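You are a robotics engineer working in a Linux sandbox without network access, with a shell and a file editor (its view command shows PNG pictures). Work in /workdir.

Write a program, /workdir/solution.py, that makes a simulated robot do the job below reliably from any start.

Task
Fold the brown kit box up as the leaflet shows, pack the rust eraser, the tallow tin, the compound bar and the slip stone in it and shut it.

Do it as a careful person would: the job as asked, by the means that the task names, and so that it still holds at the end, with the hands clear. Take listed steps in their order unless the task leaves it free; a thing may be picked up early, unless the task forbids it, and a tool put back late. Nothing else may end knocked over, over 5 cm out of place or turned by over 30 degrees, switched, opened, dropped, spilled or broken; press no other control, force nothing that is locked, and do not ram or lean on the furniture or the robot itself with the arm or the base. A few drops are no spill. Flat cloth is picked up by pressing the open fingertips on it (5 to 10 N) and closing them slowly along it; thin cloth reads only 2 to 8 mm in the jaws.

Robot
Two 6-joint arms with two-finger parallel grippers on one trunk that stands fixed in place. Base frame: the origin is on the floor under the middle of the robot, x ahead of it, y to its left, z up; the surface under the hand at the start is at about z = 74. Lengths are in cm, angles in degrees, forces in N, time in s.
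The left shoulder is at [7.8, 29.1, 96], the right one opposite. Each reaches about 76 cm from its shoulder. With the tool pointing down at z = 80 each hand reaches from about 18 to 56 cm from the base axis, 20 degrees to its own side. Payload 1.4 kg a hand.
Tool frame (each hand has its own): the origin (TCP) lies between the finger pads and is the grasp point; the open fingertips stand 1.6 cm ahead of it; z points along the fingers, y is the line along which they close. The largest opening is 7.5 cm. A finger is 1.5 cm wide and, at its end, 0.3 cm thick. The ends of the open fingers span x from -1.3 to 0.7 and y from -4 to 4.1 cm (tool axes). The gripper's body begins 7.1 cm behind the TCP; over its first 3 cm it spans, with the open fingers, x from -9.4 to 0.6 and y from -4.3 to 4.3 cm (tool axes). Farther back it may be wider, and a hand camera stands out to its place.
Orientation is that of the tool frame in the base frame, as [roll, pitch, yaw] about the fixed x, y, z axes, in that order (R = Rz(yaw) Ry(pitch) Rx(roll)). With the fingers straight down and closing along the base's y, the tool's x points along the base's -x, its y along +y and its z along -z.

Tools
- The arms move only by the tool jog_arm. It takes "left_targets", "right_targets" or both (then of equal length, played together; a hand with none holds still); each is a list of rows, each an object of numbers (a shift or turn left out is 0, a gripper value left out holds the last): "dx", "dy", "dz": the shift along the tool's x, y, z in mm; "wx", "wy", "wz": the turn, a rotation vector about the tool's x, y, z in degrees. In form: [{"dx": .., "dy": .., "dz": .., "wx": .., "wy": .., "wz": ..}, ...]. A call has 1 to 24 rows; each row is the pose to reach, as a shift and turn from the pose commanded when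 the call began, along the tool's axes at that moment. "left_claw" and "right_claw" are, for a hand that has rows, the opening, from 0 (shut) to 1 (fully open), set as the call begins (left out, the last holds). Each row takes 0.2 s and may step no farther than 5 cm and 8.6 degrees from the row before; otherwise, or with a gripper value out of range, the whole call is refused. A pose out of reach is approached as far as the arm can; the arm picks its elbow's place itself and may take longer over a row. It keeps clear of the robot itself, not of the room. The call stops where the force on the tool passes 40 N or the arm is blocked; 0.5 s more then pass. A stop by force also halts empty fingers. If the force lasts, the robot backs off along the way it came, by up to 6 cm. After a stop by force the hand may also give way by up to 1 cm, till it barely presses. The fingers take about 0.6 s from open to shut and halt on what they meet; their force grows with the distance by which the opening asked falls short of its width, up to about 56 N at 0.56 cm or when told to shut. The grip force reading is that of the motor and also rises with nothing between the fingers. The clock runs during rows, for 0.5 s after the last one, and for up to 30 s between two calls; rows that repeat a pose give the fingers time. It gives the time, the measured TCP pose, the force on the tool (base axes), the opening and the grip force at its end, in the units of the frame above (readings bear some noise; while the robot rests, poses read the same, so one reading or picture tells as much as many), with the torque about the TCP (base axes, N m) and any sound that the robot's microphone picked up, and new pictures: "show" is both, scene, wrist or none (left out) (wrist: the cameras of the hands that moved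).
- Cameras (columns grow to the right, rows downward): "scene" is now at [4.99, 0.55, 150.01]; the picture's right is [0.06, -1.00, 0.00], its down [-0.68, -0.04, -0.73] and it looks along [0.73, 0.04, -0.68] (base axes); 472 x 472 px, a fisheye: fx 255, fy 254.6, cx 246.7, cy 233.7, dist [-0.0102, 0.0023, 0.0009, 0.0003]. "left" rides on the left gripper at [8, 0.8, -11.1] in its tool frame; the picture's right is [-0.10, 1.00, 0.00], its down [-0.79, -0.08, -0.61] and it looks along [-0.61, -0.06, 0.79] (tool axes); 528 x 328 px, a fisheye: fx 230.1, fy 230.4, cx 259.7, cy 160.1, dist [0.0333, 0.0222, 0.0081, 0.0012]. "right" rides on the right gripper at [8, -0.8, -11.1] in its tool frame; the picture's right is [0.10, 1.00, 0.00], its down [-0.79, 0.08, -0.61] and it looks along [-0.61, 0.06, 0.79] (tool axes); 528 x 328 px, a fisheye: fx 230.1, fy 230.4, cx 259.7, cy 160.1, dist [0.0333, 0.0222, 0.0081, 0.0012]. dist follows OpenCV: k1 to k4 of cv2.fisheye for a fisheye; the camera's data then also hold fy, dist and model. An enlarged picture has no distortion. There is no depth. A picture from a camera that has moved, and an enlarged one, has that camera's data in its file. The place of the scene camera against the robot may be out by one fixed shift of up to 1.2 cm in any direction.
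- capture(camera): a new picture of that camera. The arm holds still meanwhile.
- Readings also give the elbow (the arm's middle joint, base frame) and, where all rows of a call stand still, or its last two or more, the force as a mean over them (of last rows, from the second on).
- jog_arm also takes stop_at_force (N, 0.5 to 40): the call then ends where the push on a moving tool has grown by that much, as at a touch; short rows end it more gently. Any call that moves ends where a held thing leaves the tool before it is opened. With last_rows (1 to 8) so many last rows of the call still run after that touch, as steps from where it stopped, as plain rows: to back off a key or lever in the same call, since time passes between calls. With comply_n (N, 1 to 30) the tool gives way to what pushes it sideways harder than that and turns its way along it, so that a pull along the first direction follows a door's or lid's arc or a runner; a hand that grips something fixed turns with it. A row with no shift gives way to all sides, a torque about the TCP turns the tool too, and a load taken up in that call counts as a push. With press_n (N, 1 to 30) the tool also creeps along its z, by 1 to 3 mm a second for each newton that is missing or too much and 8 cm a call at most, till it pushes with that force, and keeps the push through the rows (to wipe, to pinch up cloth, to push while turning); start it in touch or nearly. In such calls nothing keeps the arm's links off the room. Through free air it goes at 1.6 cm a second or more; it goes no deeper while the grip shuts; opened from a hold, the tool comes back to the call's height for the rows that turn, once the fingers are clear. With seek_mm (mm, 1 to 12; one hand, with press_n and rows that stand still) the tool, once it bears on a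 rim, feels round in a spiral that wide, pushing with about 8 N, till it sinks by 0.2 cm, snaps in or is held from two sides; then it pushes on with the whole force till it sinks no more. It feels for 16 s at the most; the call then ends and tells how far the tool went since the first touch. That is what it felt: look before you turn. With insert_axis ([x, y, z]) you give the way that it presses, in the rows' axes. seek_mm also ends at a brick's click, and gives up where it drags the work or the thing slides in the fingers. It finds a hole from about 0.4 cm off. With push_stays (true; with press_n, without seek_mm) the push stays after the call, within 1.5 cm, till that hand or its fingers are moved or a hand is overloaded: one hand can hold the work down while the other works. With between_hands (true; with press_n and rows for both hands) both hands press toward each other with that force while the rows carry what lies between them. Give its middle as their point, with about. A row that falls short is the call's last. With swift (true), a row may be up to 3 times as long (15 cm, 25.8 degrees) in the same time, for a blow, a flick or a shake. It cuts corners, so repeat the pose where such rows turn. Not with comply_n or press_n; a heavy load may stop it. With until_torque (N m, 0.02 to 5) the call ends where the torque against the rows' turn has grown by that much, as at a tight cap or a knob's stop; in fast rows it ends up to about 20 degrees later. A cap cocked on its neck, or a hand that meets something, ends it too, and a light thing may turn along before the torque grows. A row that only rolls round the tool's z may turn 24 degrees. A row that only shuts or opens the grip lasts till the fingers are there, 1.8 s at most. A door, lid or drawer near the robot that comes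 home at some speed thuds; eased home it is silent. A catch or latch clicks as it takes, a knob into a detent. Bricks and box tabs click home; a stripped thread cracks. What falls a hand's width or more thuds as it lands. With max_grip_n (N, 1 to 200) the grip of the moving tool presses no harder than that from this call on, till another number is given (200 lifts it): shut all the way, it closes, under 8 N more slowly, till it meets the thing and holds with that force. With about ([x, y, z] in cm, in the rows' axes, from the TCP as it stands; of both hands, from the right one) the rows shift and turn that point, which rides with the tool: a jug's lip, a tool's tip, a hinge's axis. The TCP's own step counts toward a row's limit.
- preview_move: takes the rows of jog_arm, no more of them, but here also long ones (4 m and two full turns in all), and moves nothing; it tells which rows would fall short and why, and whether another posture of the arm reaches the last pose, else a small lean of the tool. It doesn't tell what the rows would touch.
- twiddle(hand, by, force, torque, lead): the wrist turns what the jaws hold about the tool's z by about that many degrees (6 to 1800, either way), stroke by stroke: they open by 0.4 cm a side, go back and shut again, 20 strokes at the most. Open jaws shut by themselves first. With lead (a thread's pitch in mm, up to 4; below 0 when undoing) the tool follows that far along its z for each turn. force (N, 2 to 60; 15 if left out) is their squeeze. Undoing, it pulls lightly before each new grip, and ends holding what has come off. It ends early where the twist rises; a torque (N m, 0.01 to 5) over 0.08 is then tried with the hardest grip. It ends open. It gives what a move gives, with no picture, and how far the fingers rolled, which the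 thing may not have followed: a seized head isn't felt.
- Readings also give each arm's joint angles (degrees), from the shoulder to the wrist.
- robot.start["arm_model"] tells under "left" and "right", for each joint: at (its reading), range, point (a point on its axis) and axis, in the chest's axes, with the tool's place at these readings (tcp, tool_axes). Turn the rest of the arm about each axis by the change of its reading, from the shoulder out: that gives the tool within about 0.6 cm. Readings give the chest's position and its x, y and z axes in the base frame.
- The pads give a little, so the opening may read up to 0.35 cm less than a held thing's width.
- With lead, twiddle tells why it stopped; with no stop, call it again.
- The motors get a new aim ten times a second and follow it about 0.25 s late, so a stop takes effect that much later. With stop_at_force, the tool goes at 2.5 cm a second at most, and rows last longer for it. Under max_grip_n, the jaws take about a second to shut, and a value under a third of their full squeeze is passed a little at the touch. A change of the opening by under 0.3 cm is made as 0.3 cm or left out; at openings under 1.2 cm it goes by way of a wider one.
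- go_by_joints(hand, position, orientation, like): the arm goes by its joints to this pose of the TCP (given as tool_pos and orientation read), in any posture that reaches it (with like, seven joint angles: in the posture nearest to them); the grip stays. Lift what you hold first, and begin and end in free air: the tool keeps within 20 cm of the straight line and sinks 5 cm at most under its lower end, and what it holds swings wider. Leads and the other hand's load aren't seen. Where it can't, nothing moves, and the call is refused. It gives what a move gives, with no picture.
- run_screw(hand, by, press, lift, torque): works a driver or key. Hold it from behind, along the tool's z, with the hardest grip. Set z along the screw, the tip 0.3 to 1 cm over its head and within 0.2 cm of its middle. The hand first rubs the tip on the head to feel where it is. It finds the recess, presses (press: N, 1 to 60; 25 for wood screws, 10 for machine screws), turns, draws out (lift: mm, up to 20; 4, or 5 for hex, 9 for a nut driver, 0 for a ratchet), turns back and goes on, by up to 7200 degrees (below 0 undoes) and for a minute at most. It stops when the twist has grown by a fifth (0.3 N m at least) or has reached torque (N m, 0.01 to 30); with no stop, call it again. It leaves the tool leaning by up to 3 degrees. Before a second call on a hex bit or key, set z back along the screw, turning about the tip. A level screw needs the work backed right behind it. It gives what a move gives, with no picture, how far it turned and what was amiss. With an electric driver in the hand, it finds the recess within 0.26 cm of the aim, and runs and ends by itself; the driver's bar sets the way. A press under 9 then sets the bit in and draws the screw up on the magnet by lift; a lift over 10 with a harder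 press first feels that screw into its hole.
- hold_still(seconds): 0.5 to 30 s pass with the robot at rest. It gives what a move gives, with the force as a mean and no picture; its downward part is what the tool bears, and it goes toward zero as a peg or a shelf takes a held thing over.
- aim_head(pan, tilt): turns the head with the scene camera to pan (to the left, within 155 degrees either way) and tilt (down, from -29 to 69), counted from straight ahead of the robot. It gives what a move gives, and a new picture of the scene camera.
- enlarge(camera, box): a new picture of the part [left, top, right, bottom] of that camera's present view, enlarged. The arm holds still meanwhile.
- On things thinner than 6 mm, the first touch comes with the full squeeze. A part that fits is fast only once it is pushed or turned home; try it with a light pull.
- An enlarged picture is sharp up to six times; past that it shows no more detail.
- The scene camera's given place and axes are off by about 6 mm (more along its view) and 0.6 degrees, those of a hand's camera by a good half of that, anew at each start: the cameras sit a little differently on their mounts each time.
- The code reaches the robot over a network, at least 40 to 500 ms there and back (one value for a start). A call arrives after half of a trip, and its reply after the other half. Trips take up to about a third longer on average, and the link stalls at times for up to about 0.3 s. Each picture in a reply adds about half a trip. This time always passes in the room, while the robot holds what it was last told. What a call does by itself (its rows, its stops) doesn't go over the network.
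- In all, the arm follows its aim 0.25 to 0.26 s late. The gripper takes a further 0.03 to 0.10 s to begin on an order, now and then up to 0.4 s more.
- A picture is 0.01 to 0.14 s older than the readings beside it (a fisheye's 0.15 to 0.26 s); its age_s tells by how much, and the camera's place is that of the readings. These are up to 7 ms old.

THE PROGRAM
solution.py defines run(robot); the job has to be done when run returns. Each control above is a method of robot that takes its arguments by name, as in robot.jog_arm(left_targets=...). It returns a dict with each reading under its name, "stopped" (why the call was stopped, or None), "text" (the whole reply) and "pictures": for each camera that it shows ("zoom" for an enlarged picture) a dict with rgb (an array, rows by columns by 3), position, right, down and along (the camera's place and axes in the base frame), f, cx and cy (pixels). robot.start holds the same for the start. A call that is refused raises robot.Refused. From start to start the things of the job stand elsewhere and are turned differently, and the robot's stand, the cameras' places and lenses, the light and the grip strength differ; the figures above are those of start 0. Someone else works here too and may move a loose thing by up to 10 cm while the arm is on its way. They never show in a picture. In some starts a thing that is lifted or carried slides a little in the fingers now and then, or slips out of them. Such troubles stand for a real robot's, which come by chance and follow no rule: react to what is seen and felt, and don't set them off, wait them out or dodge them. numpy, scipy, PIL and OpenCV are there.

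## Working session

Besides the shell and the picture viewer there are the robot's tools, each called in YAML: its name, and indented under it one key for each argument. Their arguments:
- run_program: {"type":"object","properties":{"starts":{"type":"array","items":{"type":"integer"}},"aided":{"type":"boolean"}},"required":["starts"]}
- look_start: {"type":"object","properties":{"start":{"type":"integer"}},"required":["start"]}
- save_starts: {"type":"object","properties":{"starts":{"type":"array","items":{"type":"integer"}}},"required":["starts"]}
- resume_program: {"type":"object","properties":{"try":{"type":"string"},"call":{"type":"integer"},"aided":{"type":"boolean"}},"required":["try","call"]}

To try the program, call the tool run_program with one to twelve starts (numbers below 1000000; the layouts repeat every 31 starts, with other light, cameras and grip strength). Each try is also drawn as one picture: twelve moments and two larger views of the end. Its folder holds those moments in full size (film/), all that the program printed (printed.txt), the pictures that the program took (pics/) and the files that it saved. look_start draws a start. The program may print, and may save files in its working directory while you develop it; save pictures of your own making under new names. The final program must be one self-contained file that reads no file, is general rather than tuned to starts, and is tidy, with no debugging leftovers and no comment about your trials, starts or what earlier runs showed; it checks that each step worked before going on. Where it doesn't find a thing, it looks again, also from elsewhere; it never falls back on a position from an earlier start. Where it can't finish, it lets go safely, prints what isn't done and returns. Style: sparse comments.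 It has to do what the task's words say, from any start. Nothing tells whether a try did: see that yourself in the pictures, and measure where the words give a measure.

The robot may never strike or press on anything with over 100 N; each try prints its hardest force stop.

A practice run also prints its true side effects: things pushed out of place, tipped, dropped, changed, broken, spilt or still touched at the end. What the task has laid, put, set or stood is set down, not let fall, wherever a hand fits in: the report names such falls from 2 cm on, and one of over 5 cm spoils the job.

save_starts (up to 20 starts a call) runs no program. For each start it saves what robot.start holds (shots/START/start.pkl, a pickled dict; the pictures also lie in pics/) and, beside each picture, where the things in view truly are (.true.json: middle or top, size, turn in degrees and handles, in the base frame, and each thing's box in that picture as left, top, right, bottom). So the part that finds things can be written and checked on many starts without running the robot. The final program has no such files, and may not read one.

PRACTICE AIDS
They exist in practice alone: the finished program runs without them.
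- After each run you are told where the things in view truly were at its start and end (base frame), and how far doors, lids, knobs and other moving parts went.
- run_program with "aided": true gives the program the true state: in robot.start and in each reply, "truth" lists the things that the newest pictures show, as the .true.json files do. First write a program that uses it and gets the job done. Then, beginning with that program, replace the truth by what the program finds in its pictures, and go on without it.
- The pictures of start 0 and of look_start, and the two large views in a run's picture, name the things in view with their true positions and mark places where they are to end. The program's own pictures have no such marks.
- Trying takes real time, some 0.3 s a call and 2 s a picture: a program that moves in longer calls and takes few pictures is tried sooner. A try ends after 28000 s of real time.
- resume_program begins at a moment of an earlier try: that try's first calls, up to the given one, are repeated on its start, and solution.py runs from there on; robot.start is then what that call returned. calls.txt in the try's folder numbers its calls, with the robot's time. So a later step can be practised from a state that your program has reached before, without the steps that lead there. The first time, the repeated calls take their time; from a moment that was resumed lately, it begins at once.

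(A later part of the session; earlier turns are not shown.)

```bash
cd /workdir && ls && ls src ex tools runs | head -150 && cat src/a_core.py src/b_model.py src/dev.py
```

```text
ex
pics
runs
shots
solution.py
src
start0
tools
ex:
e1.py
e10.py
e11.py
e12.py
e13.py
e14.py
e15.py
e16.py
e17.py
e18.py
e19.py
e2.py
e20.py
e21.py
e3.py
e4.py
e5.py
e6.py
e7.py
e8.py
e9.py
lid.py
lid2.py
st.py

runs:
002_start1
004_start0
005_start0
005_start1
005_start10
005_start11
005_start2
005_start3
005_start4
005_start5
005_start6
005_start7
005_start8
005_start9
006_start0
007_start0
008_start23
009_start23
010_start23
011_start0
012_start23
013_start23
014_start23
015_start1
016_start23
017_start23
018_start1
019_start1
020_start1
021_start1
022_start1
023_start1
024_start1
025_start1
026_start1
027_start1
028_start1
029_start1
030_start1
031_start1
032_start1
033_start1
034_start1
035_start1
036_start1
037_start1
038_start1
039_start1
040_start1
041_start1
042_start1
043_start1
044_start1
045_start1
046_start10
046_start24
046_start3
046_start4
046_start8
046_start9

src:
a_core.py
b_model.py
dev.py

tools:
cam.py
clear.py
crop.py
dry.py
kin.py
lib.py
log.sh
mk.py
mk.sh
mont.py
off.py
ov.py
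parts.py
sh.sh
tab.py
import numpy as np
import cv2
from scipy.optimize import least_squares
from scipy.spatial.transform import Rotation as Rot

# Lengths are in cm, angles in degrees, forces in N.
HANDS = ('left', 'right')
UP = np.array([0., 0., 1.])
NONE = np.zeros(3)
TIP = np.array([-0.3, 0., 1.6])             # middle of the fingertips, tool frame
JOINTS = [0, 1, 3, 4, 5, 6]                 # the third joint is fixed
STIFFNESS = np.radians([8000, 8000, 8000, 1000, 1000, 1000])    # N cm per degree
FRICTION = np.array([45., 55., 80., 10., 10., 7.])              # N cm
SPARE = 4                                   # kept from the joints' ends
MAX_LEAD = 9.3                              # farther ahead of the hand, a command counts as blocked


class Failed(Exception):
    pass


def vec(*a):
    return np.array(a, float)


def unit(v):
    return np.asarray(v, float) / max(np.linalg.norm(v), 1e-9)


def sincos(angle):
    return np.sin(np.radians(angle)), np.cos(np.radians(angle))


def turn(axis, angle):
    x, y, z = unit(axis)
    k = np.array([[0, -z, y], [z, 0, -x], [-y, x, 0]])
    s, c = sincos(angle)
    return np.eye(3) + s * k + (1 - c) * k @ k


def rotvec(R):
    return np.degrees(Rot.from_matrix(R).as_rotvec())


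def frame(z, x):
    """Tool axes with the fingers along z and the camera toward x."""
    z = unit(z)
    x = unit(x - z * (z @ x))
    return np.c_[x, np.cross(z, x), z]


class Arm:
    """One arm's kinematics, and what it was last told."""

    def __init__(self, name, model, chest):
        self.name = name
        self.at = np.array(model['at'])[JOINTS]
        self.range = np.array(model['range'], float)[JOINTS]
        self.points = np.array(model['point'])[JOINTS] + chest
        self.axes = np.array(model['axis'])[JOINTS]
        self.home = np.array(model['tcp']) + chest, Rot.from_matrix(np.array(model['tool_axes']).T).as_matrix()

    def read(self, reply):
        self.p = vec(*reply[self.name + '_tool_pos'])
        self.R = Rot.from_euler('xyz', reply[self.name + '_orientation'], degrees=True).as_matrix()
        self.q = np.array(reply[self.name + '_joint angles'])[JOINTS]
        self.width = reply[self.name + '_grip_width']

    def settle(self):
        self.command = self.p, self.R
        self.aim = self.p, self.R, NONE

    def tip(self, pt=TIP):
        return self.p + self.R @ pt

    def fk(self, q):
        R, t, points, axes = np.eye(3), NONE, [], []
        for point, axis, angle in zip(self.points, self.axes, q - self.at):
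            points.append(R @ point + t)
            axes.append(R @ unit(axis))
            Q = turn(axes[-1], angle)
            R, t = Q @ R, Q @ (t - points[-1]) + points[-1]
        return R @ self.home[0] + t, R @ self.home[1], np.array(points), np.array(axes)

    def ik(self, p, R, q=None, pt=NONE, spare=0):
        """Joints that bring pt to its place in the pose (p, R), and how many cm and degrees they fall short."""
        q = np.array(self.q if q is None else q, float)
        low, high = self.range[:, 0] + spare, self.range[:, 1] - spare
        for weight in (15, 2):
            for _ in range(40):
                c, Rc, points, axes = self.fk(q)
                tip = c + Rc @ pt
                error = np.r_[p + R @ pt - tip, weight * np.radians(rotvec(R @ Rc.T))]
                J = np.vstack([np.cross(axes, tip - points).T, weight * axes.T])
                for _ in range(2):
                    step = np.degrees(np.linalg.solve(J.T @ J + 0.03 * weight * np.eye(6), J.T @ error))
                    J[:, (q <= low) & (step < 0) | (q >= high) & (step > 0)] = 0
                q = np.clip(q + step * min(1, 25 / max(np.abs(step).max(), 1e-9)), low, high)
                if np.abs(step).max() < 0.02:
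                    break
            if np.linalg.norm(error) < 0.05:
                break
        return q, np.linalg.norm(error[:3]), np.degrees(np.linalg.norm(error[3:]) / weight)

    def loaded(self, p, R, force, pt, q):
        """The pose to command so that the soft joints rest at (p, R) while pt pushes with force."""
        q = self.ik(p, R, q, pt, SPARE)[0]
        p0, R0, points, axes = self.fk(q)
        give = np.cross(axes, p0 + R0 @ pt - points) @ force / STIFFNESS
        lead = np.linalg.norm(self.fk(q + give)[0] - p0)
        told = np.clip(q + give * min(1, MAX_LEAD / max(lead, 1e-9)), self.range[:, 0] + 1, self.range[:, 1] - 1)
        return self.fk(told)[:2], q

    def force(self, pt=TIP):
        """The push at pt, from how far the joints have given."""
        q = self.ik(self.p, self.R)[0]
        told = self.ik(*self.command, q)[0]
        _, _, points, axes = self.fk(q)
        J = np.cross(axes, self.tip(pt) - points)
        return np.linalg.lstsq(J / FRICTION[:, None], (told - q) * STIFFNESS / FRICTION, rcond=None)[0]

    def path(self, ways, pt, step):
        """Rows through the ways (place of pt, orientation, push), each as (command, aim)."""
        rows, q = [], self.q
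        command, (p, R, force) = self.command, self.aim
        for way in ways:
            start, end, end_force = p + R @ pt, way[0], way[2] if len(way) > 2 else NONE
            swing = rotvec(R.T @ way[1])
            n = int(max(np.linalg.norm(end - start) / step, np.linalg.norm(swing) / 8,
                        np.linalg.norm(end_force - force) / (2 * step))) + 1
            while True:
                part, last = [], command
                for t in np.arange(1, n + 1) / n:
                    Rt = R @ Rot.from_rotvec(np.radians(swing) * t).as_matrix()
                    aim = start + (end - start) * t - Rt @ pt, Rt, force + (end_force - force) * t
                    pose, q = self.loaded(*aim, pt, q)
                    if np.linalg.norm(pose[0] - last[0]) > 4.9 or np.linalg.norm(rotvec(last[1].T @ pose[1])) > 8.4:
                        break
                    part.append((pose, aim))
                    last = pose
                else:
                    break
                n += 1 + n // 4
                if n > 200:
                    raise Failed('the %s arm finds no smooth way' % self.name)
            rows += part
            command, (p, R, force) = rows[-1]
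        return rows


class Body:
    """The robot: both arms, moved along ways with a chosen push."""

    def __init__(self, robot):
        self.robot = robot
        start = robot.start
        self.arms = {h: Arm(h, start['arm_model'][h], vec(*start['chest position'])) for h in HANDS}
        for arm in self.arms.values():
            arm.read(start)
            arm.settle()

    def call(self, name, **args):
        reply = getattr(self.robot, name)(**args)
        if 'left_tool_pos' in reply:
            for arm in self.arms.values():
                arm.read(reply)
        return reply

    def move(self, ways, pt=TIP, step=2.5, claw=None, show=None, **options):
        """Play {arm: ways} together; tells whether all of it was reached."""
        rows = {arm: arm.path(w, pt[arm] if isinstance(pt, dict) else pt, step) for arm, w in ways.items()}
        n = max(map(len, rows.values()))
        whole = True
        for first in range(0, n, 24):
            args, last = dict(options), min(first + 24, n)
            if show and last == n:
                args['show'] = show
            for arm, path in rows.items():
                path += path[-1:] * (n - len(path))
                p0, R0 = arm.command
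                args[arm.name + '_targets'] = [
                    dict(zip(('dx', 'dy', 'dz', 'wx', 'wy', 'wz'), np.r_[R0.T @ (p - p0) * 10, rotvec(R0.T @ R)].tolist()))
                    for (p, R), _ in path[first:last]]
                if claw is not None:
                    args[arm.name + '_claw'] = float(claw)
            self.planned = {arm: path[first:last] for arm, path in rows.items()}
            self.reply = self.call('jog_arm', **args)
            for arm in self.arms.values():
                if self.reply['stopped'] or arm.name + ' hand out of reach' in self.reply['text']:
                    arm.settle()
                    whole = False
                elif arm in rows:
                    arm.command, arm.aim = rows[arm][last - 1]
            if not whole:
                break
        return whole


# The blank, laid flat: u runs across it, v from the front wall to the lid, from the middle of the base.
SIDE, END, WALL = 9.64, 8.66, 5.52          # the base's creases and the walls' height
EAR, WING, LID, FLAP = 8.32, 9.19, 14.17, 30.46
CARD = 0.3


def strip(v0, v1, half0, half1=None):
    return [(-half0, v0), (half0, v0), (half1 or half0, v1), (-(half1 or half0), v1)]


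def make_panels():
    """name: (parent, a point on its crease, the way out from the crease, outline)"""
    panels = {
        'base': (None, (0, 0), (0, 1), strip(-END, END, SIDE)),
        'front': ('base', (0, -END), (0, -1), strip(-END, -LID, 9.6)),
        'top': ('front', (0, -LID), (0, -1), strip(-LID, -14.84, 9.4)),
        'inner': ('top', (0, -14.84), (0, -1), strip(-14.84, -20.2, 9.2)),
        'back': ('base', (0, END), (0, 1), strip(END, LID, 9.6)),
        'lid': ('back', (0, LID), (0, 1), strip(LID, FLAP, WING)),
        'flap': ('lid', (0, FLAP), (0, 1), strip(FLAP, 35.05, 8.8, 7.6))}
    wing = [(WING, 14.7), (10.3, 15), (11.5, 16), (12.7, 17.5), (13.85, 19.8), (13.85, 27.7), (WING, 29.5)]
    ear = [(9.9, EAR), (15, EAR), (15, 12.1), (14.1, 14.15), (9.9, 14.15)]
    for s in (-1, 1):
        side = [(s * SIDE, -EAR), (s * 15.2, -EAR), (s * 15.2, EAR), (s * SIDE, EAR)]
        panels['side', s] = 'base', (s * SIDE, 0), (s, 0), side
        panels['wing', s] = 'lid', (s * WING, 0), (s, 0), [(s * u, v) for u, v in wing]
        for e in (-1, 1):
            panels['ear', s, e] = ('side', s), (0, e * EAR), (0, e), [(s * u, e * v) for u, v in ear]
    return panels


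PANELS = make_panels()


def folded(angles):
    """Each panel's (rotation, shift) from the flat blank, with the creases at these angles."""
    poses = {None: (np.eye(3), NONE)}
    for name, (parent, point, out, _) in PANELS.items():
        R, t = poses[parent]
        point = vec(*point, CARD / 2)
        Q = turn((out[1], -out[0], 0), angles.get(name, 0))
        poses[name] = R @ Q, t + R @ (point - Q @ point)
    return poses

# ---- development only ----
import pickle
np.set_printoptions(precision=1,suppress=True,linewidth=200)
RES={}
import builtins,os
def print(*a):
    if os.environ.get('DRY'): return builtins.print(*a)
    with open('log.txt','a') as f: builtins.print(*a,file=f)
SHOWN={}
class Dev(Body):
    def __init__(s,robot):
        if RES: robot.start.setdefault('arm_model',RES['model'])
        s.n=0; s.truth={}; s.seen=[]
        super().__init__(robot)
        if RES:
            s.n=RES['n']; s.truth=RES['truth']
            for h,(c,a) in RES['cmd'].items(): s.arms[h].command=tuple(map(np.array,c)); s.arms[h].aim=tuple(map(np.array,a))
        s.note(robot.start); SHOWN.update({n:t['now'] for n,t in s.truth.items() if 'now' in t})
    def note(s,r):
        if r.get('truth'):
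            s.seen=[t['name'].replace('brown kit box ','') for t in r['truth']]
            s.truth.update(zip(s.seen,r['truth']))
    def call(s,name,**k):
        s.n+=1; r=super().call(name,**k); s.note(r)
        extra=[l[:170] for l in r['text'].split('\n') if l and not l.startswith(('t:','left_','right_','chest','head','stops so far','stopped in')) and 'joints allow' not in l]
        if r.get('heard'): print('  SOUND',s.n,r.get('heard'))
        if name=='jog_arm' and (extra or r['stopped']): print('  [%d]'%s.n,(r['stopped'] or '')[:90],*extra)
        return r
    def mark(s,tag,**more):
        print('MARK',tag,s.n)
        L=lambda t:[np.array(x).tolist() for x in t]
        pickle.dump(dict(n=s.n,cmd={h:(L(a.command),L(a.aim)) for h,a in s.arms.items()},truth=s.truth,**more),open('mark_%s.pkl'%tag,'wb'))
    def st(s,a,tag,B,pt=TIP):
        print('[%d] %s %s at'%(s.n,tag,a.name[0]),B.inv(a.tip(pt)),'off',B.R.T@(a.tip(pt)-a.aim[0]-a.aim[1]@pt),'F',B.R.T@a.force(pt),'w',a.width)
    def ang(s,tag,cam='scene',box=None):
        if box is not None: s.call('enlarge',camera=cam,box=box)
        elif cam: s.call('capture',camera=cam)
        b=s.truth.get('brown kit box')
        now={n:s.truth[n]['now'] for n in sorted(s.seen) if 'now' in s.truth[n] and abs(s.truth[n]['now']-SHOWN.get(n,0))>1.2}; SHOWN.update(now)
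        print('[%d] %s:'%(s.n,tag),', '.join('%s %d'%(n.replace('left ','L').replace('right ','R'),round(v)) for n,v in now.items()),'|',*b['centre'][:2],int(b['yaw']),'tilt %d'%b['tilt'] if b['tilt'] else '')
def tbox(b): t=b.truth['brown kit box']; return Box(b,t['centre'],t['yaw'])
```

```bash
cd /workdir && cat ex/st.py
```

```text
HINGE=9.64
class Box:
    def __init__(s,b,c,yaw):
        s.c=vec(c[0],c[1],74.0); s.R=turn(UP,yaw); s.front,s.back=b.arms['right'],b.arms['left']
        if s.R[0,0]<0: s.R[:,0]*=-1; s.front,s.back=s.back,s.front
    def __call__(s,u,v,z): return s.c+s.R@vec(u,v,z)
    def d(s,u,v,z): return s.R@vec(u,v,z)
    def inv(s,p): return s.R.T@(p-s.c)
def lean(B,a,side,out=0,yaw=0):
    """side: lean to its own side; out: fingers point to +u by this angle; yaw: pointing turned toward +u"""
    s=1 if a is B.front else -1; S,C=sincos(side); so,co=sincos(out); sy,cy=sincos(yaw)
    ahead=B.d(sy,s*cy,0); across=B.d(cy,-s*sy,0)
    return frame((ahead*S-UP*C)*co+across*so,-ahead*C-UP*S)
def finger(R,d): return TIP+vec(0,3.75*np.sign(R[:,1]@d),0)
def go(b,a,p,R,pt=TIP,claw=None,z=84):
    c=a.aim[0]+a.aim[1]@pt
    return b.move({a:[(vec(c[0],c[1],max(z,c[2])),a.aim[1]),(vec(p[0],p[1],max(z,p[2])),R),(p,R)]},pt=pt,claw=claw,step=4.5)
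def touch(b,a,p,R,F=3,pt=TIP,claw=None):
    go(b,a,p+2*UP,R,pt,claw,z=82)
    b.move({a:[(p+0.6*UP,R),(p+0.4*UP,R,-F*UP)]},step=0.45,pt=pt)
    return a.tip(pt)
def press(b,a,F,pt=TIP): b.move({a:[(a.tip(pt),a.aim[1],F)]},pt=pt)
def leave(b,a,pt=TIP,up=10,d=NONE):
    t=a.tip(pt); b.move({a:[(t,a.aim[1]),(t+up*UP+d,a.aim[1])]},pt=pt)
def away(b,B,a):
    s=-1 if a is B.front else 1
    go(b,a,B(0,s*16,12),lean(B,a,30,10))
def park(b):
    R=frame(-UP,vec(-1,0,0))
    b.move({b.arms['left']:[(vec(30,34,97),R)],b.arms['right']:[(vec(30,-34,97),R)]},step=4.5)
def catch(b,B,f,sg,v,edge,N):
    R=lean(B,f,35,-sg*13,15*sg); pt=finger(R,B.d(sg,0,0))
    t=touch(b,f,B(sg*(edge+1.5),v,0),R,3,pt,1); _,v,z=B.inv(t); b.st(f,'down',B,pt)
    b.move({f:[(t,R,-2.5*UP),(B(sg*edge,v,z),R,B.d(-sg*N,0,-2.5))]},pt=pt,step=0.6); b.st(f,'in',B,pt)
    return R,pt,B.inv(f.tip(pt))
def prebreak(b,sg,top=36):
    """sets the crease of side sg"""
    B=tbox(b); f,k=B.front,B.back
    away(b,B,f)
    touch(b,k,B(sg*11.3,2,0.3),lean(B,k,34,10 if sg>0 else -7),4,claw=0)
    press(b,k,B.d(-sg*3,0,-15)); b.st(k,'hold',B)
    R,pt,(u,v,z)=catch(b,B,f,-sg,B.inv(k.tip())[1]-1,15.2,5)
    L=2*HINGE+WALL; u0=u+sg*L
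    def arc(a,along,across):
        s,c=sincos(a); return B(u0-sg*L*c,v,z+L*s),R,B.d(sg*(along*c+across*s),0,-along*s+across*c)
    b.move({f:[arc(0,6,-2)]+[arc(a,6,min(0.3+a/8,1.5)) for a in (2,6,12,20,28,top)]},pt=pt,step=1.5,show='both'); b.ang('lift',None); b.st(f,'top',B,pt)
    b.call('hold_still',seconds=2)
    b.move({f:[arc(25,4,0.5),arc(15,2,0),(arc(15,0,0)[0]-B.d(sg*2.5,0,0),R)]},pt=pt,step=2)
    b.move({k:[(k.tip(),k.aim[1],-2*UP),(k.tip()+2*UP,k.aim[1])]},step=1); leave(b,k,up=6); b.ang('set')
def side(b,sg,hold=20):
    B=tbox(b); f,k=B.front,B.back
    away(b,B,f)
    touch(b,k,B(-sg*3,4,0.3),lean(B,k,34,10 if sg>0 else -7),4,claw=0)
    press(b,k,B.d(sg*3,0,-16)); b.st(k,'hold',B)
    R,pt,(u,v,z)=catch(b,B,f,sg,-3.5,15.1,4); u0=sg*u-WALL+0.1
    def arc(a,F):
        s,c=sincos(a); r=WALL-1.25*np.clip((a-60)/30,0,1); drop=1.2*np.clip((90-a)/30,0,1)
        s2,c2=sincos(max(a,60)); return B(sg*(u0+r*c),v,z+r*s-drop),R,B.d(-sg*F*s2,0,F*c2)
    b.move({f:[arc(15,7),arc(30,7.5),arc(45,6.5),arc(60,6)]},pt=pt,step=1,show='wrist'); b.ang('lift',None); b.st(f,'60',B,pt)
    b.move({f:[arc(a,6) for a in (75,90,110,130)]+[arc(140,7.5)]},pt=pt,step=1.2,show='wrist'); b.st(f,'flat',B,pt); b.ang('flat',None); b.call('hold_still',seconds=hold)
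    b.move({f:[arc(a,2) for a in (135,115,90)]+[(B(sg*(u0+2.5),v,z+5),R),(B(sg*(u0+2.5),v,z+9),R)]},pt=pt,step=1.5)
    leave(b,k); b.ang('side')
def clamp(b,B,k,su,v,F=14):
    R=lean(B,k,32,-4*su)
    go(b,k,B(su*(HINGE+0.2),v,1.8),R,claw=0.6)
    b.move({k:[(B(su*HINGE,v,1.5),R)]*3},claw=0)
    t=k.tip()
    if F: b.move({k:[(t,R,-3*UP),(t-0.5*UP,R,-F*UP)]},step=1.5); b.st(k,'clamp',B)
def unclamp(b,k):
    t=k.tip(); b.move({k:[(t,k.aim[1])]})
    b.move({k:[(t,k.aim[1])]*2+[(t+9*UP,k.aim[1])]},claw=0.6)
def ear(b,su,sv,w=1.2):
    B=tbox(b); h,k=(B.front,B.back) if sv<0 else (B.back,B.front)
    away(b,B,h)
    clamp(b,B,k,su,-sv*4)
    R=lean(B,h,30,0,10*(su>0)); pt=finger(R,B.d(-su,0,0))
    def P(a,F,r=4.0,z=2.5):
        s,c=sincos(a); return (B(su*(HINGE-r*s+1.2*max(c,0)),sv*(8.32+r*c+0.9*s),z),R,B.d(-su*F*c,-sv*F*s,0))
    go(b,h,P(-30,0,4.6)[0],R,pt,1)
    b.move({h:[P(-10,0),P(5,1.5),P(15,2.5),P(35,2.5),P(55,2.5)]},pt=pt,step=1,show='wrist'); b.st(h,'ear',B,pt); b.ang('half',None)
    b.move({h:[P(a,2.5) for a in (75,95,115,135)]},pt=pt,step=1,show='wrist'); b.st(h,'ear',B,pt); b.ang('swept',None)
    R=lean(B,h,30,0)
    b.move({h:[(B(su*(HINGE-w/2),sv*5,2.8),R)]*6},claw=w/7.5,step=1,show='wrist'); b.st(h,'ear',B); b.ang('pinched',None)
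    b.move({h:[(B(su*(HINGE-2),sv*5,3.5),R),(B(su*(HINGE-2),sv*7,5.5),R),(B(su*(HINGE-2),sv*8,9),R)]},claw=1,step=1)
    unclamp(b,k); b.ang('ear')
def drag(b,c,yaw,spots=((0,-11.5),(0,11.5))):
    B=tbox(b); t=b.truth['brown kit box']; T=Box(b,c,yaw); H=(B.front,B.back)
    R={a:lean(B,a,12,15) for a in H}; P={a:B(*s,0.3) for a,s in zip(H,spots)}
    b.move({a:[(P[a]+10*UP,R[a]),(P[a]+2*UP,R[a])] for a in H},claw=0,step=4.5)
    b.move({a:[(P[a]+0.6*UP,R[a]),(P[a]+0.4*UP,R[a],-5*UP)] for a in H},step=0.5)
    L={a:B.inv(a.tip()) for a in H}; W={a:[] for a in H}; n=max(1,int(abs(yaw-t['yaw'])/10+1))
    for a in H:
        pts=[Box(b,B.c+(T.c-B.c)*i/n,t['yaw']+(yaw-t['yaw'])*i/n)(*L[a]) for i in range(n+1)]
        for p,q in zip(pts,pts[1:]):
            F=unit(q-p)*3.3-5*UP
            if not W[a]: W[a].append((p,R[a],F))
            W[a].append((q,R[a],F))
    b.move(W,step=1)
    for a in H: b.st(a,'drag',T)
    b.move({a:[(a.tip(),R[a],-3*UP),(a.tip()+UP,R[a]),(a.tip()+10*UP,R[a])] for a in H}); b.ang('dragged')

def square(B,a,side,out=0):
    """jaws along v, camera toward the robot"""
    s=1 if a is B.front else -1; S,C=sincos(side); so,co=sincos(out)
    return frame(B.d(so,s*S*co,-C*co),B.d(-1,0,0))
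def prefront(b,top=32):
    B=tbox(b); f,k=B.front,B.back
    touch(b,f,B(0,-10.5,0.3),lean(B,f,35),4,claw=0); press(b,f,-15*UP); b.st(f,'hold',B)
    clamp(b,B,k,-1,4.5,0)
    H=B(0,-8.66,0); t=k.tip(); R=k.aim[1]; ax=np.cross(B.d(0,1,0),UP)
    def W(a,F): Q=turn(ax,a); return H+Q@(t-H),Q@R,Q@UP*F
    b.move({k:[W(a,min(a/4,3)) for a in (4,8,12,20,top)]},step=1.5,show='both'); b.ang('tilt',None); b.st(k,'top',B)
    b.call('hold_still',seconds=2)
    b.move({k:[W(20,1),W(10,0)]},step=1.5)
    b.move({f:[(f.tip(),f.aim[1],-2*UP),(f.tip()+B.d(0,-1,3),f.aim[1])],k:[W(10,0),W(5,0),W(0,0)]},step=1); unclamp(b,k); leave(b,f); b.ang('set')
def front(b):
    B=tbox(b); f,k=B.front,B.back
    touch(b,k,B(0,3,0.3),lean(B,k,34),4,claw=0); press(b,k,B.d(0,-2,-16)); b.st(k,'hold',B)
    R=square(B,f,25); pt=finger(R,B.d(0,-1,0))
    t=touch(b,f,B(0,-22,0),R,2,pt,1); z=B.inv(t)[2]
    def A(a,F,r=11.6,drop=0,R=R): s,c=sincos(a); s2,c2=sincos(max(a,55)); return B(0,-8.66-r*c,z+r*s-drop),R,B.d(0,F*s2,F*c2)
    b.move({f:[(t,R,-1*UP),(B(0,-19.6,z),R,B.d(0,2,-1))]+[A(a,3.5,10.6,1.2) for a in (15,25,35,45,55,65,75)]},pt=pt,step=1.5,show='both'); b.ang('lift',None); b.st(f,'75',B,pt)
    b.move({f:[A(a,1,10.6,1.2) for a in (60,45)]+[(B(0,-22,8),R),(B(0,-22,13),R)]},pt=pt); b.ang('rest'); b.mark('frontup')
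def roll(b):
    B=tbox(b); f,k=B.front,B.back
    R=square(B,f,35); pt=finger(R,B.d(0,1,0))+R.T@B.d(0,0.3,0)
    def A(a,F,r=8.6): s,c=sincos(a); return B(0,-8.66-r*c,0.5+r*s),R,B.d(0,F*s,F*c)
    def T(a,F,r,ln,lag=0): s,c=sincos(a); s2,c2=sincos(a-lag); return B(0,-8.4+r*s,6+r*c),square(B,f,ln),B.d(0,F*c2,-F*s2)
    b.move({f:[(B(0,-23,13),R),(B(0,-21,3.5),R),A(25,0),A(45,1.5),A(60,2.5),A(75,3),A(90,3.5)]},pt=pt,step=1.5)
    b.move({f:[T(10,6,3,35),T(30,7,3,30),T(60,7.5,3,22),T(90,8,3,15)]},pt=pt,step=1,show='wrist'); b.ang('over',None); b.st(f,'over',B,pt)
    b.move({f:[T(105,9,3,8,15),T(120,9,3,3,25)]},pt=pt,step=1,show='wrist'); b.ang('120',None); b.st(f,'down',B,pt)
    b.move({f:[T(135,9,3.1,0,25),T(150,8,3.3,0,25)]},pt=pt,step=1,show='wrist'); b.ang('150',None); b.st(f,'down',B,pt)
    R=square(B,f,0)
    b.move({f:[(B(0,-8.3,3),R,-4*UP)]*4},claw=1.3/7.5,step=1,show='wrist'); b.ang('pinched',None); b.st(f,'pinch',B); b.mark('pinch')
    for w in (1.3,0.95):
        b.move({f:[(B(0,-8.3,2),R,-10*UP)]*4},claw=w/7.5,step=1,show='wrist'); b.ang('pinched',None); b.st(f,'pinch',B)
    b.move({f:[(B(0,-8.3,1.5),R,-20*UP)]*4},claw=0,max_grip_n=25,step=1,show='wrist'); b.ang('pinched',None); b.st(f,'pinch',B)
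    b.move({f:[(f.tip(),R)]*2+[(f.tip()+9*UP,R)]},claw=0.5,max_grip_n=200); leave(b,k); b.ang('rolled')
```

```bash
cd /workdir && cat ex/lid.py; echo ------; cat ex/lid2.py; echo ------; cat ex/e19.py; echo -----; cat ex/e20.py; echo -----; cat ex/e21.py
```

```text
def prewing(b,sg,top=34):
    B=tbox(b); f,k=B.front,B.back
    touch(b,k,B(sg*10.7,24,0.3),lean(B,k,30,10 if sg>0 else -5),4,claw=0); press(b,k,-15*UP); b.st(k,'hold',B)
    clamp(b,B,f,-sg,3,0)
    H=B(sg*WING,0,0); t=f.tip(); R=f.aim[1]; ax=np.cross(B.d(-sg,0,0),UP)
    def W(a,F): Q=turn(ax,a); return H+Q@(t-H),Q@R,Q@UP*F
    b.move({f:[W(a,min(a/4,2)) for a in (4,8,12,20,top)]},step=1.5,show='scene'); b.ang('tilt',None); b.st(f,'top',B)
    b.call('hold_still',seconds=2)
    b.move({f:[W(20,1),W(10,0)]},step=1.5)
    b.move({k:[(k.tip(),k.aim[1],-2*UP),(k.tip()+3*UP,k.aim[1])],f:[W(10,0),W(5,0),W(0,0)]},step=1); unclamp(b,f); leave(b,k); b.ang('set')
def wing(b,sg,top=165):
    B=tbox(b); k,f=B.front,B.back; L=4.66
    go(b,f,B(0,30,12),lean(B,f,30))
    touch(b,k,B(-sg*5,18.5,0.3),square(B,k,28),4,claw=0); press(b,k,B.d(sg*3,0,-16)); b.st(k,'hold',B)
    R,pt,(u,v,z)=catch(b,B,f,sg,25.5,13.8,4); u0=sg*u-L+0.1
    def arc(a,F):
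        s,c=sincos(a); r=L-1.0*np.clip((a-60)/30,0,1); drop=1.0*np.clip((90-a)/30,0,1)
        s2,c2=sincos(max(a,60)); return B(sg*(u0+r*c),v,z+r*s-drop),R,B.d(-sg*F*s2,0,F*c2)
    b.move({f:[arc(15,7),arc(30,7.5),arc(45,6.5),arc(60,6)]},pt=pt,step=1,show='wrist'); b.ang('lift',None); b.st(f,'60',B,pt)
    b.move({f:[arc(a,6) for a in (75,90,110,130)]+[arc(top,9)]},pt=pt,step=1.2,show='wrist'); b.st(f,'flat',B,pt); b.ang('flat',None); b.call('hold_still',seconds=10)
    b.move({f:[arc(a,2) for a in (135,115,90)]+[(B(sg*(u0+2.5),v,z+5),R),(B(sg*(u0+2.5),v,z+9),R)]},pt=pt,step=1.5)
    leave(b,k); b.ang('wing')
def preflap(b,top=30):
    B=tbox(b); f,k=B.front,B.back
    touch(b,k,B(0,32,0.3),lean(B,k,30),4,claw=0); press(b,k,-15*UP); b.st(k,'hold',B)
    clamp(b,B,f,-1,3,0)
    H=B(0,FLAP,0); t=f.tip(); R=f.aim[1]; ax=np.cross(B.d(0,-1,0),UP)
    def W(a,F): Q=turn(ax,a); return H+Q@(t-H),Q@R,Q@UP*F
    b.move({f:[W(a,min(a/4,1.5)) for a in (4,8,12,20,top)]},step=1.5,show='scene'); b.ang('tilt',None); b.st(f,'top',B)
    b.call('hold_still',seconds=2)
    b.move({f:[W(20,1),W(10,0)]},step=1.5)
    b.move({k:[(k.tip(),k.aim[1],-2*UP),(k.tip()+3*UP,k.aim[1])],f:[W(10,0),W(5,0),W(0,0)]},step=1); unclamp(b,f); leave(b,k); b.ang('set')
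def flap(b,top=165):
    B=tbox(b); k,f=B.front,B.back; L=4.6
    go(b,f,B(0,36,12),square(B,f,25))
    touch(b,k,B(0,17,0.3),square(B,k,28),4,claw=0); press(b,k,B.d(0,3,-16)); b.st(k,'hold',B)
    R=square(B,f,25); pt=finger(R,B.d(0,1,0))
    t=touch(b,f,B(0,36.5,0),R,3,pt,1); z=B.inv(t)[2]
    b.move({f:[(t,R,-2*UP),(B(0,34.6,z),R,B.d(0,-4,-2))]},pt=pt,step=0.6); b.st(f,'in',B,pt); v0=B.inv(f.tip(pt))[1]-L+0.4
    def arc(a,F):
        s,c=sincos(a); r=L-1.0*np.clip((a-45)/30,0,1); drop=1.0*np.clip((75-a)/30,0,1)
        s2,c2=sincos(max(a,55)); return B(0,v0+r*c-drop*0.45,z+r*s-drop),R,B.d(0,-F*s2,F*c2)
    b.move({f:[arc(15,7),arc(30,7.5),arc(45,7),arc(60,7)]},pt=pt,step=1,show='wrist'); b.ang('lift',None); b.st(f,'60',B,pt)
    b.move({f:[arc(a,4) for a in (75,90,105)]},pt=pt,step=1.2,show='wrist'); b.st(f,'flat',B,pt); b.ang('flat',None)
    b.move({f:[arc(a,0) for a in (90,70)]+[(B(0,v0+4,z+4),R),(B(0,v0+4,z+9),R)]},pt=pt,step=1.5)
    leave(b,k); b.ang('flap')
------
def swing(b,f,H,out,R,pt,r0,a1,M):
    """pushes a flap round its crease H (flat toward out) up to a1, a little at a time"""
    for i in range(16):
        d=f.tip(pt)-H; x,z=d@out,d[2]; a=np.degrees(np.arctan2(z,x))%360; r=np.hypot(x,z)
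        print('   swing a %.0f r %.1f M %.0f'%(a,r,M),f.force(pt))
        if a>a1-4: break
        if i and a<last+5: M*=1.15
        last=a; s,c=sincos(min(a+15,a1)); s2,c2=sincos(a+10); F=M/max(r,r0)
        b.move({f:[(H+r0*(out*c+UP*s),R,F*(UP*c2-out*s2))]*2},pt=pt,step=1.5)
def wing2(b,sg,top=160):
    B=tbox(b); k,f=B.front,B.back; L=4.66
    go(b,f,B(0,28,14),lean(B,f,30))
    touch(b,k,B(-sg*3,16.5,0.3),square(B,k,33),4,claw=0); press(b,k,B.d(sg*3,0,-16)); b.st(k,'hold',B)
    R=lean(B,f,35,-sg*13,15*sg); pt=finger(R,B.d(sg,0,0))
    def arc(a,F,r=3.2):
        s,c=sincos(a); return B(sg*(WING+r*c+0.3*s),24,0.6+r*s),R,B.d(-sg*F*s,0,F*c)
    go(b,f,arc(45,0)[0],R,pt,1)
    b.move({f:[arc(a,F) for a,F in ((70,1),(80,3))]},pt=pt,step=1.2)
    swing(b,f,B(sg*WING,24,0.6),B.d(sg,0,0),R,pt,3.0,top,16); b.ang('flat','left'); b.call('hold_still',seconds=10)
    b.move({f:[arc(a,2) for a in (135,115,90)]+[(B(sg*(WING+2.5),24,5),R),(B(sg*(WING+2.5),24,9),R)]},pt=pt,step=1.5)
    leave(b,k); b.ang('wing')
def wl(b,B):
    l=b.truth['lid']; _,v,z=B.inv(vec(*l['centre'])); a=np.radians(l['now'])
    w=np.degrees(np.arctan2(z-0.15,v-END)-np.arctan2(8.15*np.sin(a),WALL+8.15*np.cos(a)))
    print('    wall %.0f lid %.0f'%(w,l['now']),'lid' in b.seen)

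def preback(b,top=38):
    B=tbox(b); f,k=B.front,B.back
    touch(b,k,B(1.5,10.8,0.3),lean(B,k,35),4,claw=0); press(b,k,-20*UP); b.st(k,'hold',B)
    clamp(b,B,f,-1,-5,0)
    H=B(0,END,0); t=f.tip(); R=f.aim[1]; ax=np.cross(B.d(0,-1,0),UP)
    def W(a,F): Q=turn(ax,a); return H+Q@(t-H),Q@R,Q@UP*F
    b.move({f:[W(a,min(a/4,3)) for a in (4,8,12,20,top)]},step=1.5,show='scene'); b.ang('tilt',None); b.st(f,'top',B)
    b.call('hold_still',seconds=2)
    b.move({f:[W(20,1),W(10,0)]},step=1.5)
    b.move({k:[(k.tip(),k.aim[1],-2*UP),(k.tip()+5*UP,k.aim[1]),(k.tip()+12*UP,k.aim[1])],f:[W(10,0),W(5,0),W(0,0)]},step=1); unclamp(b,f); b.ang('set')
def LA(B,k,w,l,d,F,ln,bias=0):
    s,c=sincos(w); s2,c2=sincos(w+l)
    return B(0,END+WALL*c+d*c2+0.4*s2,0.15+WALL*s+d*s2-0.4*c2),square(B,k,ln),B.d(0,-F*s2+bias*c2,F*c2+bias*s2)
def back(b):
    B=tbox(b); f,k=B.front,B.back; A=lambda *a:LA(B,k,*a)
    go(b,k,B(0,36,12),square(B,k,50),claw=0,z=88); touch(b,f,B(0,-1,0.3),square(B,f,30),4,claw=0); press(b,f,B.d(0,2,-16)); b.st(f,'hold',B)
    R=square(B,k,62)
    b.move({k:[(B(0,36,3),R),(B(0,33,1.0),R),(B(0,28.5,1.0),R),A(10,2,14.3,1,65),A(20,5,14,1.5,68),A(35,5,13.5,1.5,70)]},step=1.5,show='scene'); b.ang('35',None); b.st(k,'35',B); wl(b,B)
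    b.move({k:[A(w,5,13.5,1.5,70) for w in (45,60,75,90)]},step=1.5,show='scene'); b.ang('90',None); b.st(k,'90',B); wl(b,B)
    b.move({k:[A(90,l,13.5,2,65) for l in (15,30)]},step=1.5,show='scene'); b.ang('90',None); b.st(k,'90',B); wl(b,B)
    b.call('hold_still',seconds=20)
    b.move({k:[A(90,10,13.5,0,68),A(70,10,13.5,0,70),A(50,8,13.5,0,70),A(35,8,13.5,0,70)]},show='scene'); b.ang('rest',None); wl(b,B)
    leave(b,f); b.ang('free'); wl(b,B)
def shut(b):
    B=tbox(b); f,k=B.front,B.back; A=lambda *a:LA(B,k,*a)
    R=square(B,f,45); go(b,f,B(0,-11,4),R); b.move({f:[(B(0,-9,4),R)]},step=0.7); b.st(f,'stop',B)
    b.move({k:[A(50,12,13.5,0.3,70),A(70,18,13.5,0.7,70),A(90,28,13,1.2,65),A(90,40,12.5,1.5,55)]},step=1.5,show='scene'); b.ang('40',None); b.st(k,'40',B); wl(b,B); b.mark('in')
    b.move({k:[A(90,55,12,1.5,45),A(90,70,12,2,40,0.5)]},step=1.5,show='both'); b.ang('70',None); b.st(k,'70',B); wl(b,B)
    b.move({k:[A(90,80,12,3,35,1),A(90,90,12,4,35,1)]},step=1.5,show='both'); b.ang('90',None); b.st(k,'90',B); wl(b,B); b.mark('down')
    press(b,k,B.d(0,-2,-14)); b.ang('14N'); b.st(k,'14',B); wl(b,B)
    leave(b,k,up=14); b.ang('free'); wl(b,B)
------
def shut2(b):
    B=tbox(b); f,k=B.front,B.back; A=lambda *a:LA(B,k,*a)
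    pt=finger(square(B,k,30),B.d(0,-1,0))
    b.move({k:[(B(0,27,12),square(B,k,70))]},claw=1,pt=pt)
    R=square(B,f,60); go(b,f,B(0,-12,4.5),R); b.move({f:[(B(0,-9,4.5),R)]},step=0.7); b.st(f,'stop',B)
    b.move({k:[A(45,12,13.5,0.3,70),A(70,18,13.5,0.7,70),A(90,28,12,1.2,52),A(90,40,9.5,1.5,40),A(90,50,7,2,32)]},step=1.5,pt=pt,show='scene'); b.ang('50',None); b.st(k,'50',B,pt); wl(b,B)
    b.move({k:[A(90,68,6.6,2.2,28)]},step=1,pt=pt,show='both'); b.ang('68',None); b.st(k,'68',B,pt); wl(b,B); b.mark('in')
    b.move({f:[(B(0,-13,5.5),R),(B(0,-12.5,8.6),R),(B(0,-10,8.6),R,B.d(0,1,0)),(B(0,-7,7.4),R,B.d(0,3,0))]},step=1,show='both'); b.ang('guide',None); b.st(f,'guide',B); wl(b,B)
    b.move({k:[A(90,80,6.6,4,24)],f:[(B(0,-7.2,7),R,B.d(0,3,0))]},step=0.5,pt={k:pt,f:TIP},show='both'); b.ang('80',None); b.st(k,'80',B,pt); wl(b,B)
    R=square(B,f,30)
    b.move({f:[(B(0,-11,8),square(B,f,50)),(B(0,-10,12),R),(B(0,-6.5,11),R)]},step=1.5,show='both'); b.ang('off',None); wl(b,B); b.mark('tucked')
    b.move({f:[(B(0,-6.5,8),R,-3*UP),(B(0,-6.5,5.8),R,-6*UP)]},step=0.7,show='both'); b.ang('down',None); b.st(f,'p',B); wl(b,B)
    for F in (15,30):
        b.move({f:[(f.tip(),R,-F*UP)]*3},show='scene'); b.ang('%d N'%F,None); b.st(f,'p',B)
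    press(b,f,-3*UP); b.call('hold_still',seconds=30)
    leave(b,k,pt,d=B.d(0,8,0)); leave(b,f,d=B.d(0,-8,0)); b.ang('free'); wl(b,B); b.call('hold_still',seconds=30); b.ang('later'); wl(b,B)
    b.call('enlarge',camera='scene',box=[250,250,400,400])
def run(robot):
    b=Dev(robot)
    wing2(b,1); preflap(b); flap(b); B=tbox(b); away(b,B,B.front); preback(b); back(b); b.mark('back'); shut2(b)
-----
def run(robot):
    b=Dev(robot); B=tbox(b); f,k=B.front,B.back; A=lambda *a:LA(B,k,*a)
    pk=finger(square(B,k,30),B.d(0,-1,0)); pf=finger(square(B,f,0),B.d(0,1,0))
    def L(l,d,ln,F=0,up=0):
        s,c=sincos(l); return B(0,8.51-d*s+0.15*c,5.67+d*c+0.15*s+up),square(B,f,ln),B.d(0,F,-0.7 if F else 0)
    t=f.tip(); b.move({f:[(t+B.d(0,-4,1),f.aim[1]),(B(0,-14,16),square(B,f,20))]})
    b.move({f:[L(67,11.4,0,0,6),L(67,11.4,0,0,2),L(67,11.4,0)]},pt=pf,claw=1,step=1,show='both'); b.ang('on',None); b.st(f,'on',B,pf); wl(b,B)
    b.move({f:[L(67,10,1,2),L(67,8.6,4,4)]},pt=pf,step=0.6,show='both'); b.ang('folded',None); b.st(f,'folded',B,pf); wl(b,B)
    b.move({f:[L(74,8.6,11,4),L(81,8.6,18,4)]},pt=pf,step=0.6,show='both'); b.ang('81',None); b.st(f,'81',B,pf); wl(b,B)
    b.move({k:[A(90,84,5,4,18)]},pt=pk,step=0.6); b.st(k,'hold',B,pk)
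    b.move({f:[L(82,9.5,8,0),L(82,11,0,0,1.5),L(82,12,0,0,5)]},pt=pf,step=0.8,show='both'); b.ang('off',None); wl(b,B); b.mark('tucked')
    R=square(B,f,25)
    b.move({f:[(B(0,-5.5,11),R)]*3},claw=0)
    b.move({f:[(B(0,-5.5,8),R,-2*UP),(B(0,-5.5,5.8),R,-6*UP)]},step=0.7,show='both'); b.ang('down',None); b.st(f,'p',B); wl(b,B)
    for F in (15,28):
        b.move({f:[(f.tip(),R,-F*UP)]*3},show='scene'); b.ang('%d N'%F,None); b.st(f,'p',B)
    press(b,f,-3*UP); b.call('hold_still',seconds=30)
    leave(b,k,pk,d=B.d(0,8,0)); leave(b,f,d=B.d(0,-8,0)); b.ang('free'); wl(b,B); b.call('hold_still',seconds=30); b.ang('later'); wl(b,B)
    b.call('enlarge',camera='scene',box=[250,250,400,400])
-----
import json
def rest(b):
    W={}
    for a,s in ((b.arms['left'],1),(b.arms['right'],-1)):
        W[a]=[(vec(30,s*36,100),frame(-UP,vec(-1,0,0))),(vec(14,s*53,100),frame(vec(0,0.3*s,-1),vec(-0.4,-s,0)))]
    b.move(W,step=4.5)
def run(robot):
    b=Dev(robot); rest(b)
    b.call('aim_head',pan=0,tilt=58)
    for box in ([96,130,396,330],[96,130,256,330],[236,130,396,330]): b.call('enlarge',camera='scene',box=box)
    B=tbox(b); out=[]
    def shot(a,tag):
        r=b.call('capture',camera=a.name); c=r['pictures'][a.name]
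        out.append(dict(tag=tag,hand=a.name,p=a.p,R=a.R,q=a.q,w=a.width,cmd=a.command,cam=c,box=b.truth['brown kit box']))
    for a,s in ((B.front,-1),(B.back,1)):
        sy=1 if a.name=='left' else -1
        b.move({a:[(vec(30,sy*36,100),frame(-UP,vec(-1,0,0)))]},step=4.5)
        for tag,p,R in (('far',B(12,s*3,6),lean(B,a,35,-13,15)),('near',B(-12,s*3,6),lean(B,a,35,13,-15)),('sq0',B(0,s*4,6),square(B,a,0)),('sq0hi',B(0,s*4,16),square(B,a,0,10)),('sq30',B(0,s*10,6),square(B,a,30)),('lean',B(0,s*4,6),lean(B,a,34))):
            b.move({a:[(p,R)]},step=4.5,claw=1); shot(a,tag)
        touch(b,a,B(0,s*4,0.3),R,4,claw=0); shot(a,'4N'); b.st(a,'4N',B)
        press(b,a,-15*UP); shot(a,'15N'); b.st(a,'15N',B); b.call('enlarge',camera='scene',box=[96,130,396,330])
        press(b,a,-3*UP); leave(b,a); rest(b)
    pickle.dump(out,open('shots.pkl','wb'))
```

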